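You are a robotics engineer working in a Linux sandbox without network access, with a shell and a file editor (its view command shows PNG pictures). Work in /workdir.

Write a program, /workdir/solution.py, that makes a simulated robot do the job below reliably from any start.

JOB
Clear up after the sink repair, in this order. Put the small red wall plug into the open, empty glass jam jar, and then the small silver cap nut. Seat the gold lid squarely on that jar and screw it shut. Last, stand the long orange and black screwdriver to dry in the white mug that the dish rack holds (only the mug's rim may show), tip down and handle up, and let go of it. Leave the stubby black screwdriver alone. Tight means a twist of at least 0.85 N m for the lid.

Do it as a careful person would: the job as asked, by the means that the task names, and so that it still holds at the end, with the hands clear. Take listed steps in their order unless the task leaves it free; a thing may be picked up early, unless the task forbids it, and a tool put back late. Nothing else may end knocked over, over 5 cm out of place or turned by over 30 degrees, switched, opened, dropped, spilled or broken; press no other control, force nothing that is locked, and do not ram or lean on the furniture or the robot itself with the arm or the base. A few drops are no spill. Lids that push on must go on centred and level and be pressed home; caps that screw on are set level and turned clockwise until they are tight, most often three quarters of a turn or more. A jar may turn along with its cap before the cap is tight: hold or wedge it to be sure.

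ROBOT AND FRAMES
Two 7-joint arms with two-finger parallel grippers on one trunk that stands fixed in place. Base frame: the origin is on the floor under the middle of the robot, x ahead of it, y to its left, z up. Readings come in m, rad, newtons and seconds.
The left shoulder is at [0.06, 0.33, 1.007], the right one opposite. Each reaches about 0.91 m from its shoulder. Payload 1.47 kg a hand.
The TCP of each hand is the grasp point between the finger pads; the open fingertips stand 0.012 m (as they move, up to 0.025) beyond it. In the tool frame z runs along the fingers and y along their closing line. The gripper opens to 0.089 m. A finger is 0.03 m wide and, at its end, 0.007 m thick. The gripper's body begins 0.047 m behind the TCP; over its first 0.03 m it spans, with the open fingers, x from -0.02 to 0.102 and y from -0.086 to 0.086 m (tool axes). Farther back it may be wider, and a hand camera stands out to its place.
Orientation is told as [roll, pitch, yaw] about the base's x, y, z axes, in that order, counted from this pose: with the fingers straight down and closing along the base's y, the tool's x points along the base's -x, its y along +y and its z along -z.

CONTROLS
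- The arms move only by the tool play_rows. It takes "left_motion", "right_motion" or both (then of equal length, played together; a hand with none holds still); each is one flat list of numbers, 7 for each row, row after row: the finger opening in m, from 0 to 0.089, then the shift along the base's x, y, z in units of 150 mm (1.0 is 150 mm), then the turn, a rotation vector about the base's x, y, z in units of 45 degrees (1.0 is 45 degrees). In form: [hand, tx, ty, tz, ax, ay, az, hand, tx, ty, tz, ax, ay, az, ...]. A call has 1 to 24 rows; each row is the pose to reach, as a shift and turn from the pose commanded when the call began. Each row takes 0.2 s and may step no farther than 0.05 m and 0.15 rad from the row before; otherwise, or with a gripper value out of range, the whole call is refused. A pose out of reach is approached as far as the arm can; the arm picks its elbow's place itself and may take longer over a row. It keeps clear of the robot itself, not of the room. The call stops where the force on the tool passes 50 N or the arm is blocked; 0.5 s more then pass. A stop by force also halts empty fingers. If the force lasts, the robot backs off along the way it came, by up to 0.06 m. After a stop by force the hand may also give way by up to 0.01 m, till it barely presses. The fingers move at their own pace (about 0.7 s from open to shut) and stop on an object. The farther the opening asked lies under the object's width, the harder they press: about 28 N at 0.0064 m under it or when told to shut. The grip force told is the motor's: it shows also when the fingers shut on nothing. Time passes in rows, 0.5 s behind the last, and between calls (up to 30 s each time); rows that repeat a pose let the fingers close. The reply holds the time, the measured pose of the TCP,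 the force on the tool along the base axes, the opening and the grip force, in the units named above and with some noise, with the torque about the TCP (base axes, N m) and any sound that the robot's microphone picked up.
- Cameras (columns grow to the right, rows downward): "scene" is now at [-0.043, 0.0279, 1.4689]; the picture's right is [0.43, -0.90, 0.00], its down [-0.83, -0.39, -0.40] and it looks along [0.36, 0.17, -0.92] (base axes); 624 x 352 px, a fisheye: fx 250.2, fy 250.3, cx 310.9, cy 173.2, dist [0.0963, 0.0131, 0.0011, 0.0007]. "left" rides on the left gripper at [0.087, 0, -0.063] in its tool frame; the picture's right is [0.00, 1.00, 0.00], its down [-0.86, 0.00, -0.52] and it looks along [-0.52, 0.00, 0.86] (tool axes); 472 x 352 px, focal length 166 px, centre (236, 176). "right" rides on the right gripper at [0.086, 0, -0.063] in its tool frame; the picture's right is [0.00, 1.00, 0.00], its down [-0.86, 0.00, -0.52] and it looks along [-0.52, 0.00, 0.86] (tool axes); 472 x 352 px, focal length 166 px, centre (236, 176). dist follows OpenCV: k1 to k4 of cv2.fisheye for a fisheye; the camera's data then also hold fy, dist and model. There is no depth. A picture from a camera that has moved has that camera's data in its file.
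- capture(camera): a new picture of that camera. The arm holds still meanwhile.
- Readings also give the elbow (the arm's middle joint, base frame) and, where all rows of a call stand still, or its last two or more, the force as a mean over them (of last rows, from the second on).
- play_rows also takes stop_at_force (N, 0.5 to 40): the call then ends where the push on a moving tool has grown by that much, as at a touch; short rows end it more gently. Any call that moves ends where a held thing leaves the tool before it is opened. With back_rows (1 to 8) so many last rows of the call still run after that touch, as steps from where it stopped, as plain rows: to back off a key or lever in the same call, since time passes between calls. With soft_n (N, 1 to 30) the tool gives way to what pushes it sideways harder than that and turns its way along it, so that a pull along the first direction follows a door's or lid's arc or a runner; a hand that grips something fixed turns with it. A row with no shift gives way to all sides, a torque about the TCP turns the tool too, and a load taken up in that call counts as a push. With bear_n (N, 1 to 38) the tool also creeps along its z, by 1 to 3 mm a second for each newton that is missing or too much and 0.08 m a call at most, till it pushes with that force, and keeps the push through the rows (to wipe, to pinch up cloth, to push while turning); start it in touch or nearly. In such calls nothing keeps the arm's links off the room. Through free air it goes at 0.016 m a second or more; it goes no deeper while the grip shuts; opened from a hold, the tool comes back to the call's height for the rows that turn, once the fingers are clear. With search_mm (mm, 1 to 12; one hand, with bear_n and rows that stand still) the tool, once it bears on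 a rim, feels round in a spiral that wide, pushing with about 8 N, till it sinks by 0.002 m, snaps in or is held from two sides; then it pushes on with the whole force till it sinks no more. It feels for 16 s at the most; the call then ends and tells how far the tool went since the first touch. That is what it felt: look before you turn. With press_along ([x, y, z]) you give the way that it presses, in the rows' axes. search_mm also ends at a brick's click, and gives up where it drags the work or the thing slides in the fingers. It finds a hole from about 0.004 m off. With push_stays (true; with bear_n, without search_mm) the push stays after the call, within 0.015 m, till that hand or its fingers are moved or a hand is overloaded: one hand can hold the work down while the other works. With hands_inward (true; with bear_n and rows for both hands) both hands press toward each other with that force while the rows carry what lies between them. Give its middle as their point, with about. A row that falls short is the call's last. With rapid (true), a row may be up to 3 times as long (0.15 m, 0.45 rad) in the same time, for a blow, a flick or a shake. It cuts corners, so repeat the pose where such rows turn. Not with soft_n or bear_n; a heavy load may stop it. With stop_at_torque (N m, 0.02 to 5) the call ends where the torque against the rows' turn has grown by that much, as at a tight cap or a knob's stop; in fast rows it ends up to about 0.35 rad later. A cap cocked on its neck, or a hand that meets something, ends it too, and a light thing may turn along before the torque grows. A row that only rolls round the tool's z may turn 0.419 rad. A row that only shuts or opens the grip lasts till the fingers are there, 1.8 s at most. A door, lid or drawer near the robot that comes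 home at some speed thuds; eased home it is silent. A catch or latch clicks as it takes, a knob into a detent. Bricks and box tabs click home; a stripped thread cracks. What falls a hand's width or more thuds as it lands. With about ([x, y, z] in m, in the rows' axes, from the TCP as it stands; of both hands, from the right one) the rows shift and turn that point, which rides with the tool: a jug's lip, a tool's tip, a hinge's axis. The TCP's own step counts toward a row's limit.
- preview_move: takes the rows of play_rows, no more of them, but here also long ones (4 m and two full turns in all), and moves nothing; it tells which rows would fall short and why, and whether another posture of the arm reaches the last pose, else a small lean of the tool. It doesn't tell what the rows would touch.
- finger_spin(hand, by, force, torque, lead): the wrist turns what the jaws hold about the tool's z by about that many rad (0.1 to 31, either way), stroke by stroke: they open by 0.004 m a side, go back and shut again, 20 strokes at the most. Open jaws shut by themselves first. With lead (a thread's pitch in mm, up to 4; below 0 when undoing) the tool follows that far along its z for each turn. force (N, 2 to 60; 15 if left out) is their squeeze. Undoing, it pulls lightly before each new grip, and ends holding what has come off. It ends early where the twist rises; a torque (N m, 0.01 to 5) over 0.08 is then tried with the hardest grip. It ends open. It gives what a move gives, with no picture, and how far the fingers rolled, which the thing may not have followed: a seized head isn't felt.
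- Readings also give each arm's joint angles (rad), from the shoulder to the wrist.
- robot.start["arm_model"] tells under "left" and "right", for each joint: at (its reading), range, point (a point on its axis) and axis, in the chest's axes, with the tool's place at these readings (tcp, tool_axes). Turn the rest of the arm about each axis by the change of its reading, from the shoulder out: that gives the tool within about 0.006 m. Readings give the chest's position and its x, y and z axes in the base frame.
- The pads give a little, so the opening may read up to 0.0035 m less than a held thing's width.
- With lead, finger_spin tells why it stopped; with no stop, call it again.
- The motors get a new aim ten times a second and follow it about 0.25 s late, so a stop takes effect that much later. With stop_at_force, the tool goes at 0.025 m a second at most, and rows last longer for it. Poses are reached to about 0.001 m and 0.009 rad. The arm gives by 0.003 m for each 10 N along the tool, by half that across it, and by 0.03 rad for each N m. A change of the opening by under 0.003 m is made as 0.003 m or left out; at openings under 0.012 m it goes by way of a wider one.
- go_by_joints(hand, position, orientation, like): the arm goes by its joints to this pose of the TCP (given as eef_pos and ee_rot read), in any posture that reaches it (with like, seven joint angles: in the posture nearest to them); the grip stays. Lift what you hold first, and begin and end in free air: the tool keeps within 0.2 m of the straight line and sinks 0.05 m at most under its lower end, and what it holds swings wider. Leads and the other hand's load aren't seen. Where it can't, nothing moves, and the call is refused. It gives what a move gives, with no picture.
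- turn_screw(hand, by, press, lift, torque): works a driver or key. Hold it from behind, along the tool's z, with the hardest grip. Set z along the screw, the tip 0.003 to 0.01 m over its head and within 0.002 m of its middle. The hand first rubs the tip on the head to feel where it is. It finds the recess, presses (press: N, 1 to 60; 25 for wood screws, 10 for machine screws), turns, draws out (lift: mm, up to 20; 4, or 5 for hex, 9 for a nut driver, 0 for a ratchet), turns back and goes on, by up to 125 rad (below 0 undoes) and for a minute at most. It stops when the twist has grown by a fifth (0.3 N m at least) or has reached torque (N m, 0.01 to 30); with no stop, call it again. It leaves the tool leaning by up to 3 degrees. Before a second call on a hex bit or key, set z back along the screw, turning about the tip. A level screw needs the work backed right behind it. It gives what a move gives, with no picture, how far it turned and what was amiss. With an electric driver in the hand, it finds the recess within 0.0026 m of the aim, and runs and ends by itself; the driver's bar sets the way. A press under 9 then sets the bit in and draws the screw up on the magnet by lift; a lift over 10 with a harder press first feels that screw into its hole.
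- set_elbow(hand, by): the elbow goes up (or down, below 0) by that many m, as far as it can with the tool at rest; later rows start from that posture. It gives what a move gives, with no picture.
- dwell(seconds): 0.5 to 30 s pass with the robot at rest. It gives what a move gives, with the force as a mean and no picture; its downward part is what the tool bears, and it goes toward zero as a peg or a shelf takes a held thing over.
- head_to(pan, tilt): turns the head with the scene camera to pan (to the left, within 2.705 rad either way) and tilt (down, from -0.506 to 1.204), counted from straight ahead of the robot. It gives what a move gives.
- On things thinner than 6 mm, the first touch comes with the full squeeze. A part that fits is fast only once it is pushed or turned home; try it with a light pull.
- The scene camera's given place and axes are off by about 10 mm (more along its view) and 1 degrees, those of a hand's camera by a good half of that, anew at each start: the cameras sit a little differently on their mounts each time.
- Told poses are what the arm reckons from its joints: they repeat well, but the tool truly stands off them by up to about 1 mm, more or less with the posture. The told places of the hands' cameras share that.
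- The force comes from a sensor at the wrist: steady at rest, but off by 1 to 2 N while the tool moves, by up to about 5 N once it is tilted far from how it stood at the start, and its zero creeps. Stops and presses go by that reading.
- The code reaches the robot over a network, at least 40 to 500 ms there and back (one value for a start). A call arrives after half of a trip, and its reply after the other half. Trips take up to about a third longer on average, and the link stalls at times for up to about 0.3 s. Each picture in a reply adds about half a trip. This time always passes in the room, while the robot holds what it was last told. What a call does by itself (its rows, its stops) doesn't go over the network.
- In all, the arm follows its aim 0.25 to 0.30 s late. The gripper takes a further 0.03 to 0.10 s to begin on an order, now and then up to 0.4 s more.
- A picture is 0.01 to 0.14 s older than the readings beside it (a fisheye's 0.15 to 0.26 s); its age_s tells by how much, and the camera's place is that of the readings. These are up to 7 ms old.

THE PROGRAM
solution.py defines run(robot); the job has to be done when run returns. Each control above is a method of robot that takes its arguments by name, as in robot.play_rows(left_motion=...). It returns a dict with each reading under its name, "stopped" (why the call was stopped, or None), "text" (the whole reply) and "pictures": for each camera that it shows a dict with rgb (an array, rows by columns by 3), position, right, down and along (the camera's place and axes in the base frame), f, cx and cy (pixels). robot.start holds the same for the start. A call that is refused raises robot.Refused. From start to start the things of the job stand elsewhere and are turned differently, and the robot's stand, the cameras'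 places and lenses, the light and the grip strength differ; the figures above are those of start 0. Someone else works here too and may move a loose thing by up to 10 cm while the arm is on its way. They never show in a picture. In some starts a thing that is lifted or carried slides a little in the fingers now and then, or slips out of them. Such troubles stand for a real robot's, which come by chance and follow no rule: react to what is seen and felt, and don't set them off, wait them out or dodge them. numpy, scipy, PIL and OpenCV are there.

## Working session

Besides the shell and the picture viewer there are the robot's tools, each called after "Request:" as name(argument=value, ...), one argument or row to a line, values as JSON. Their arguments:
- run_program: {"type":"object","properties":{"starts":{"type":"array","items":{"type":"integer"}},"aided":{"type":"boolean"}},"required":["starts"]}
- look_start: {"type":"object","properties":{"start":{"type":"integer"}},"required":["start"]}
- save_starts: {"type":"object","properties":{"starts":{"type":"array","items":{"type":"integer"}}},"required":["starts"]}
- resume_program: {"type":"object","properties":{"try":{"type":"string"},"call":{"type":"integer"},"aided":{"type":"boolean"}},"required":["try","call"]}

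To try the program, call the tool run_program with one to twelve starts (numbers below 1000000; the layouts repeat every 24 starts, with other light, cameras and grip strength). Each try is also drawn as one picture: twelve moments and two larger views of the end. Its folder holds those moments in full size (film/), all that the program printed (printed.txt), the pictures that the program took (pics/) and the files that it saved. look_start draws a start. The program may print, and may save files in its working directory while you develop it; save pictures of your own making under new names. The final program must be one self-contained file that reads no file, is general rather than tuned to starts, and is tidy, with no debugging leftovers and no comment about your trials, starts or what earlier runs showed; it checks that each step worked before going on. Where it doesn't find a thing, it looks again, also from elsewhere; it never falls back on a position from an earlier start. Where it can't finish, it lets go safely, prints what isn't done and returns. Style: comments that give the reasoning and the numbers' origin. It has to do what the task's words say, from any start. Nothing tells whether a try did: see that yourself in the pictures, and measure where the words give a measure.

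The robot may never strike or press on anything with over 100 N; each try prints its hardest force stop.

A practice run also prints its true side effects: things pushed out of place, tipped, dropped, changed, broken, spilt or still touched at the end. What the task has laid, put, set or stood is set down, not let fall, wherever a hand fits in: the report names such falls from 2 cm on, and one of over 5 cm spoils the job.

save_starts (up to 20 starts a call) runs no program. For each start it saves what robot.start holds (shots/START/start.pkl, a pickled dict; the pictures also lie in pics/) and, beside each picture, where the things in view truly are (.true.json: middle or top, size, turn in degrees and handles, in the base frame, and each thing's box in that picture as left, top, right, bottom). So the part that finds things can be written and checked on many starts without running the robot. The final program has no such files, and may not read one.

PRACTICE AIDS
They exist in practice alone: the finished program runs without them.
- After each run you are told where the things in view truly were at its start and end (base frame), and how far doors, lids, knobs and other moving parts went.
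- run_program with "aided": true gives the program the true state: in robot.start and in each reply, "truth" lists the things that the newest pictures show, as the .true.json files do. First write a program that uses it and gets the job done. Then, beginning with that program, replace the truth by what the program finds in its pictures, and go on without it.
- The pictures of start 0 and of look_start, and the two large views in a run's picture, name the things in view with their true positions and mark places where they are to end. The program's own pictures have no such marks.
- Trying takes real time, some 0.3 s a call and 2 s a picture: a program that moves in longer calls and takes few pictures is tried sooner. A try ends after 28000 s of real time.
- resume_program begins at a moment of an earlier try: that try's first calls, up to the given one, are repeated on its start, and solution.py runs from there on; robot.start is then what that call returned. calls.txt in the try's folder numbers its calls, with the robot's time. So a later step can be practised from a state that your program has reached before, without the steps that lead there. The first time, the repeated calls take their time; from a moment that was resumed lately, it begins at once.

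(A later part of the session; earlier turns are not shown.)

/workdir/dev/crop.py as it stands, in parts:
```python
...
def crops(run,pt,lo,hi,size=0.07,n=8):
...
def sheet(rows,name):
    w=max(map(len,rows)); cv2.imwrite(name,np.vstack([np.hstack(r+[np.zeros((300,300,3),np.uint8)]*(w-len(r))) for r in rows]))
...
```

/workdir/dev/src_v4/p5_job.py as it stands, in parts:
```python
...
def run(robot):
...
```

```bash
cd /workdir && cat > /tmp/v.py <<'EOF'
import sys; sys.path.insert(0,'/workdir/dev')
from crop import *
J={137:(.446,-.178),139:(.465,-.13),140:(.449,-.171),142:(.486,-.144),144:(.394,-.104),147:(.506,-.225)}
def near(run,pt,size=0.06):
    out=[]
    for f in sorted(glob.glob(f'{run}/pics/*.png')):
        if 'scene' in f: continue
        c=json.load(open(f[:-4]+'.json')); p=np.array(c['position'])
        if np.hypot(*(p[:2]-pt[:2]))<0.04 and p[2]<1.22:
            k=int(f.split('/')[-1][:3]); out+=crops(run,pt,k,k,size)
    return out
rows=[near(f'runs/041_start{s}',np.array((*p,.96)))[-6:] for s,p in J.items()]
sheet(rows,'/tmp/o.png')
EOF
python3 /tmp/v.py
```

```text
(no output)
```

View /tmp/o.png

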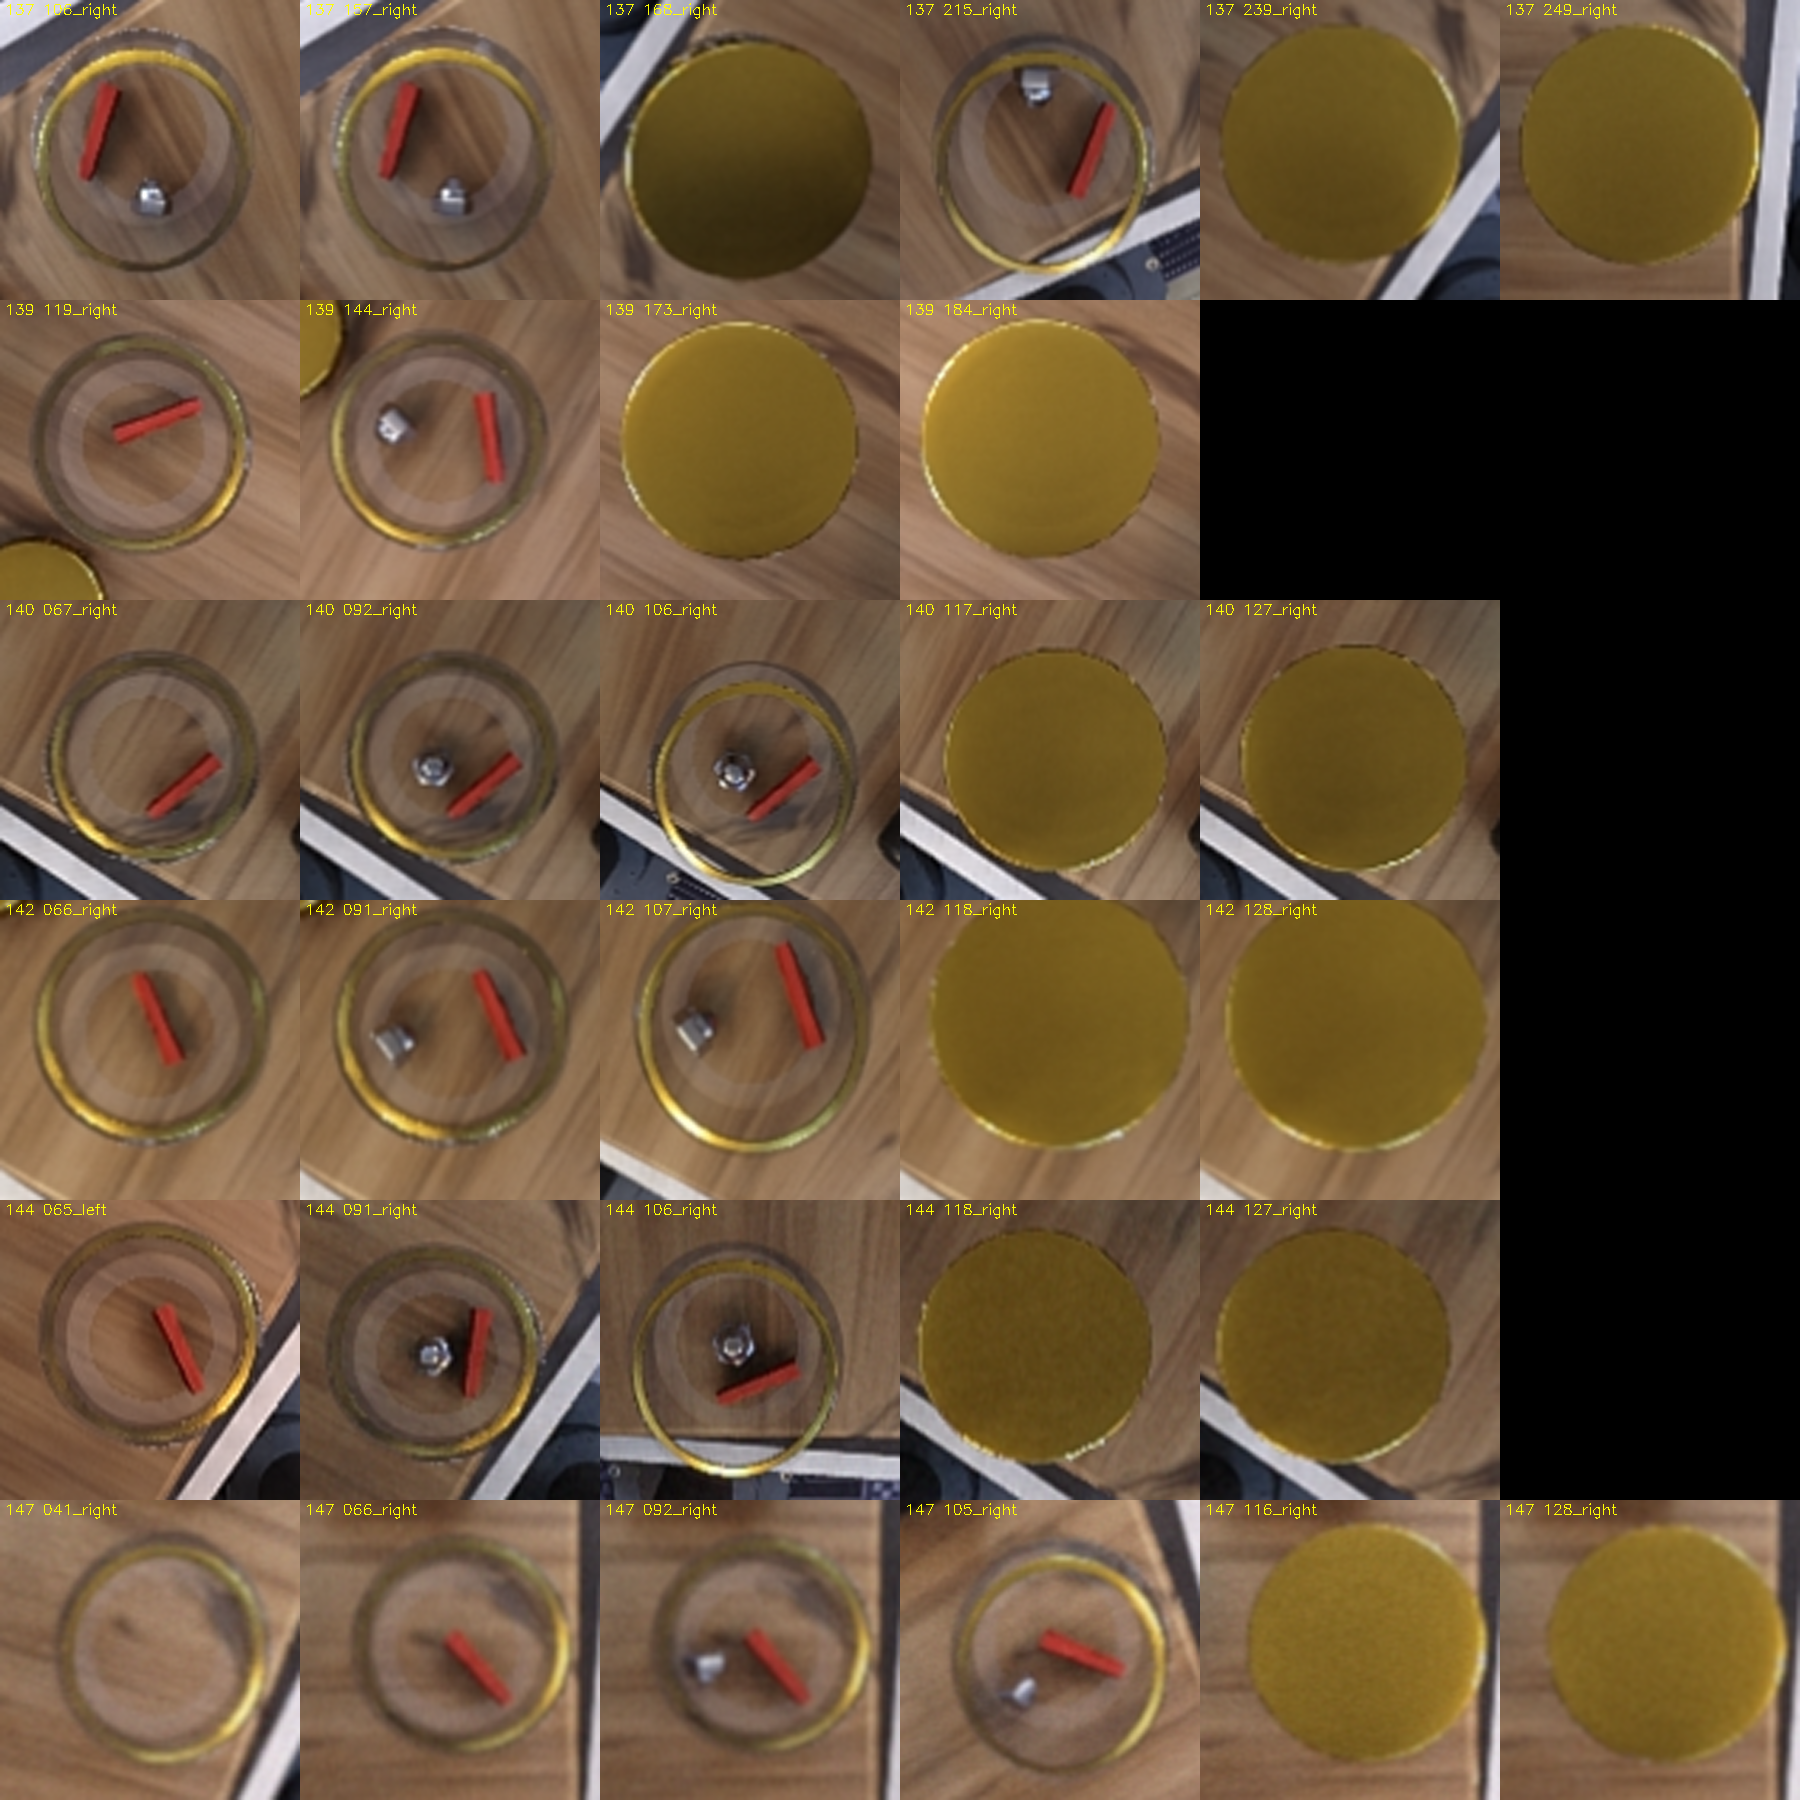

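View /workdir/runs/041_start144/film.png

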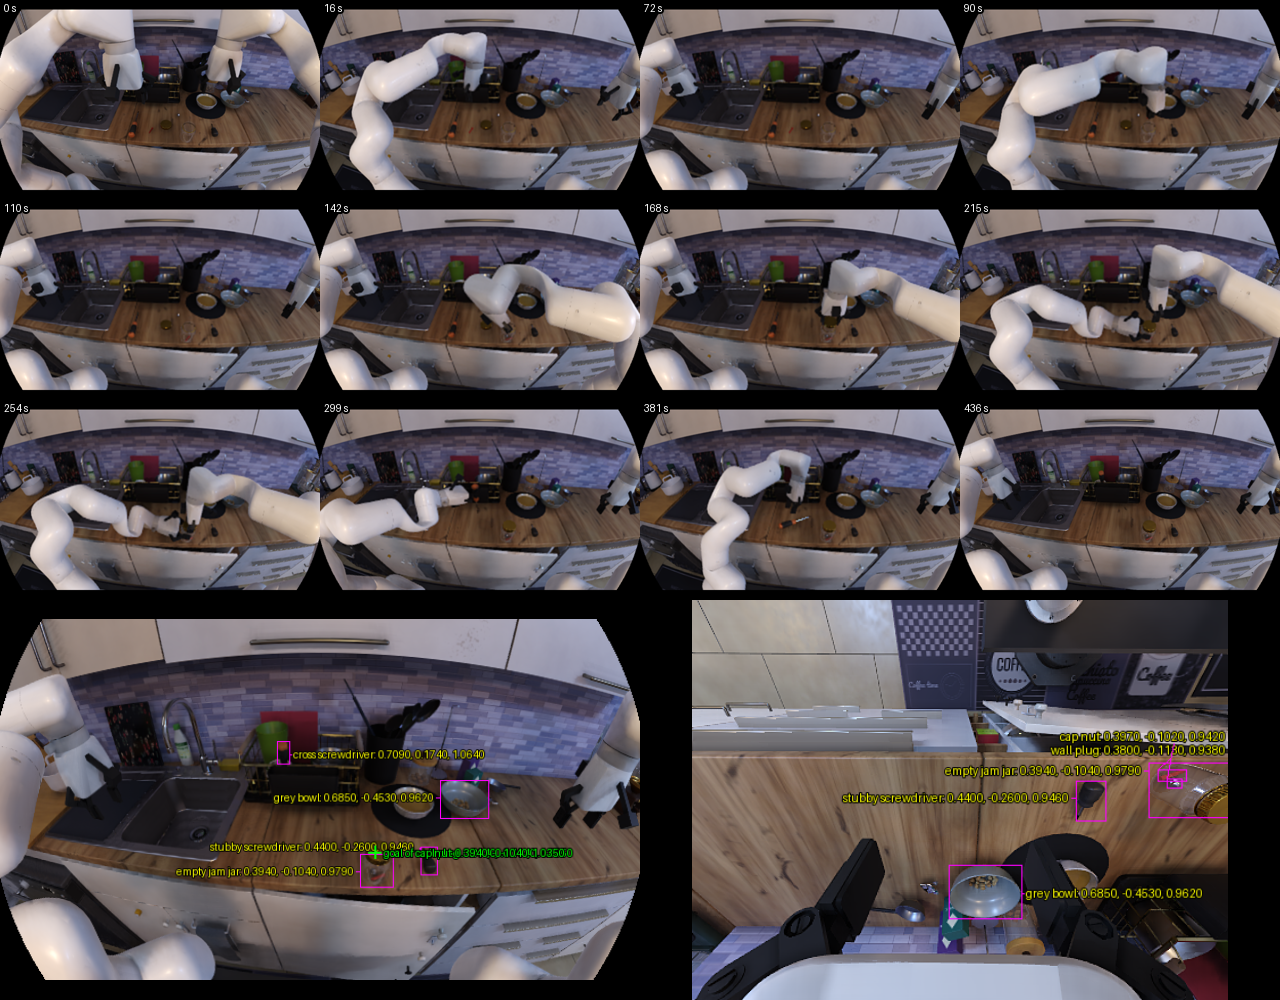

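```bash
cd /workdir && cat > /tmp/v2.py <<'EOF'
import cv2,glob,numpy as np
def get(run,n):
    f=glob.glob(f'runs/{run}/pics/{n:03d}_*.png')[0]; im=cv2.imread(f); cv2.putText(im,run[-3:]+' '+f.split('/')[-1],(4,16),0,0.55,(0,255,255),2); return im
a=[get('041_start139',n) for n in (67,77,83,98,107,111)]+[get('041_start137',n) for n in (106,157,168,191,202,215)]
cv2.imwrite('/tmp/o2.png',np.vstack([np.hstack(a[i:i+3]) for i in range(0,12,3)]))
EOF
python3 /tmp/v2.py; sed -n 60,100p runs/041_start139/calls.txt | tr '\n' ';'
```

```text
60 126.1 s play_rows;61 127.9 s go_by_joints;62 128.0 s capture;63 130.4 s play_rows;64 133.0 s play_rows;65 134.6 s play_rows;66 136.1 s go_by_joints;67 136.2 s capture;68 138.7 s play_rows;69 141.3 s play_rows;70 142.9 s play_rows;71 147.5 s go_by_joints;72 149.7 s play_rows;73 154.1 s play_rows;74 155.2 s play_rows;75 156.2 s play_rows;76 158.0 s play_rows;77 158.8 s play_rows;78 160.0 s go_by_joints;79 160.1 s capture;80 161.2 s play_rows;81 165.0 s play_rows;82 167.1 s play_rows;83 167.9 s play_rows;84 169.0 s play_rows;85 170.8 s play_rows;86 173.7 s go_by_joints;87 173.8 s capture;88 176.4 s play_rows;89 180.3 s play_rows;90 180.4 s capture;91 181.5 s play_rows;92 182.5 s play_rows;93 184.6 s play_rows;94 186.8 s go_by_joints;95 189.9 s go_by_joints;96 191.3 s play_rows;97 191.4 s capture;98 193.8 s play_rows;99 195.8 s go_by_joints;100 197.2 s go_by_joints;
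```

View /tmp/o2.png

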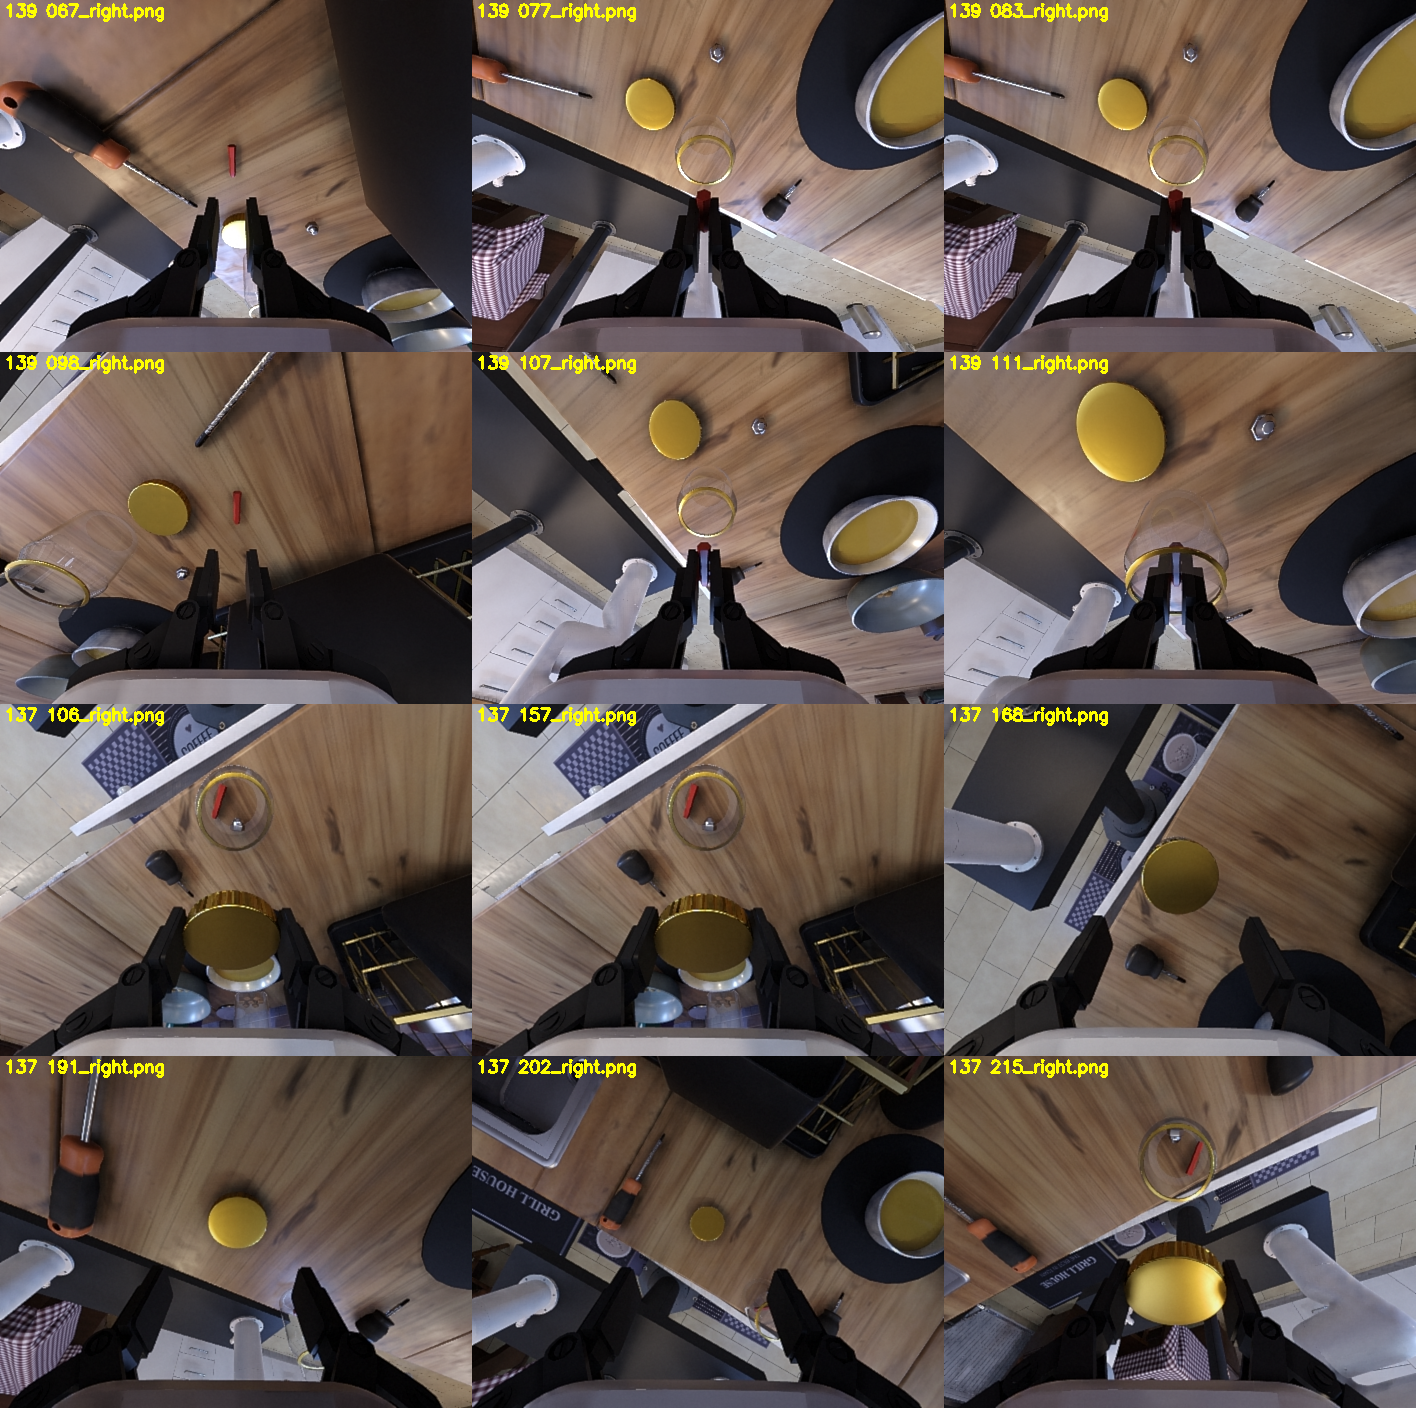

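```bash
cd /workdir && md5sum solution.py dev/final_v4.py && python3 -m py_compile solution.py && grep -nE "^(import|from) " solution.py; echo '--- file access / aids / trial talk:'; grep -niE "open\(|imread|imwrite|pickle|np\.load|np\.save|truth|aided|trial|practice|earlier run|start [0-9]|debug|TODO" solution.py; echo '--- prints:'; grep -n "print(" solution.py; echo '--- troubles in the 24 tries:'; for d in runs/040_* runs/041_*; do grep -H "Trying\|While\|Not done" $d/printed.txt | sed 's#runs/##; s#/printed.txt##'; done; echo '--- twists:'; cat runs/04[01]_*/printed.txt | grep -o "with [0-9.]* N m" | sort | sed -n '1p;$p'; cat runs/04[01]_*/printed.txt | grep -c "All steps are done"
```

```text
216cca280c7ef5f79cb59c8f66c4c0de  solution.py
216cca280c7ef5f79cb59c8f66c4c0de  dev/final_v4.py
12:import itertools
13:from collections import namedtuple
14:from functools import partial
16:import cv2
17:import numpy as np
18:from scipy.optimize import least_squares
19:from scipy.spatial.transform import Rotation
--- file access / aids / trial talk:
--- prints:
1583:    print(f"The lid was tightened with {twist:.2f} N m.")
1708:            print(f"While clearing the {hand.name} hand: {trouble}.")
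1719:            print(f"Trying to {what}: {trouble}.")
1733:    print("Not done: " + "; ".join(what for what, _ in left_to_do) + "." if left_to_do
--- troubles in the 24 tries:
040_start124:Trying to put the cap nut into the jar: the fingers closed to 0 mm, which is not the nut.
040_start124:Trying to put the cap nut into the jar: the fingers closed to 0 mm, which is not the nut.
040_start125:Trying to put the cap nut into the jar: the fingers closed to 0 mm, which is not the nut.
040_start125:Trying to put the cap nut into the jar: the nut slipped out of the fingers.
040_start125:Trying to stand the screwdriver in the mug: the driver slipped out of the fingers.
041_start137:Trying to seat the lid: the lid did not go down over the jar's neck.
041_start137:Trying to seat the lid: the lid sat high and loose on the jar.
041_start137:Trying to seat the lid: the lid slipped out of the fingers.
041_start139:Trying to put the wall plug into the jar: the plug or the fingers met the jar's rim.
041_start139:Trying to put the wall plug into the jar: the plug or the fingers met the jar's rim.
041_start139:Trying to stand the screwdriver in the mug: the driver slipped out of the fingers.
041_start142:Trying to stand the screwdriver in the mug: the driver slipped out of the fingers.
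041_start144:Trying to stand the screwdriver in the mug: the driver slipped out of the fingers.
041_start144:Trying to stand the screwdriver in the mug: the driver slipped out of the fingers.
041_start146:Trying to put the cap nut into the jar: the fingers closed to 0 mm, which is not the nut.
041_start146:Trying to stand the screwdriver in the mug: the driver slipped out of the fingers.
--- twists:
with 0.96 N m
with 1.21 N m
24
```

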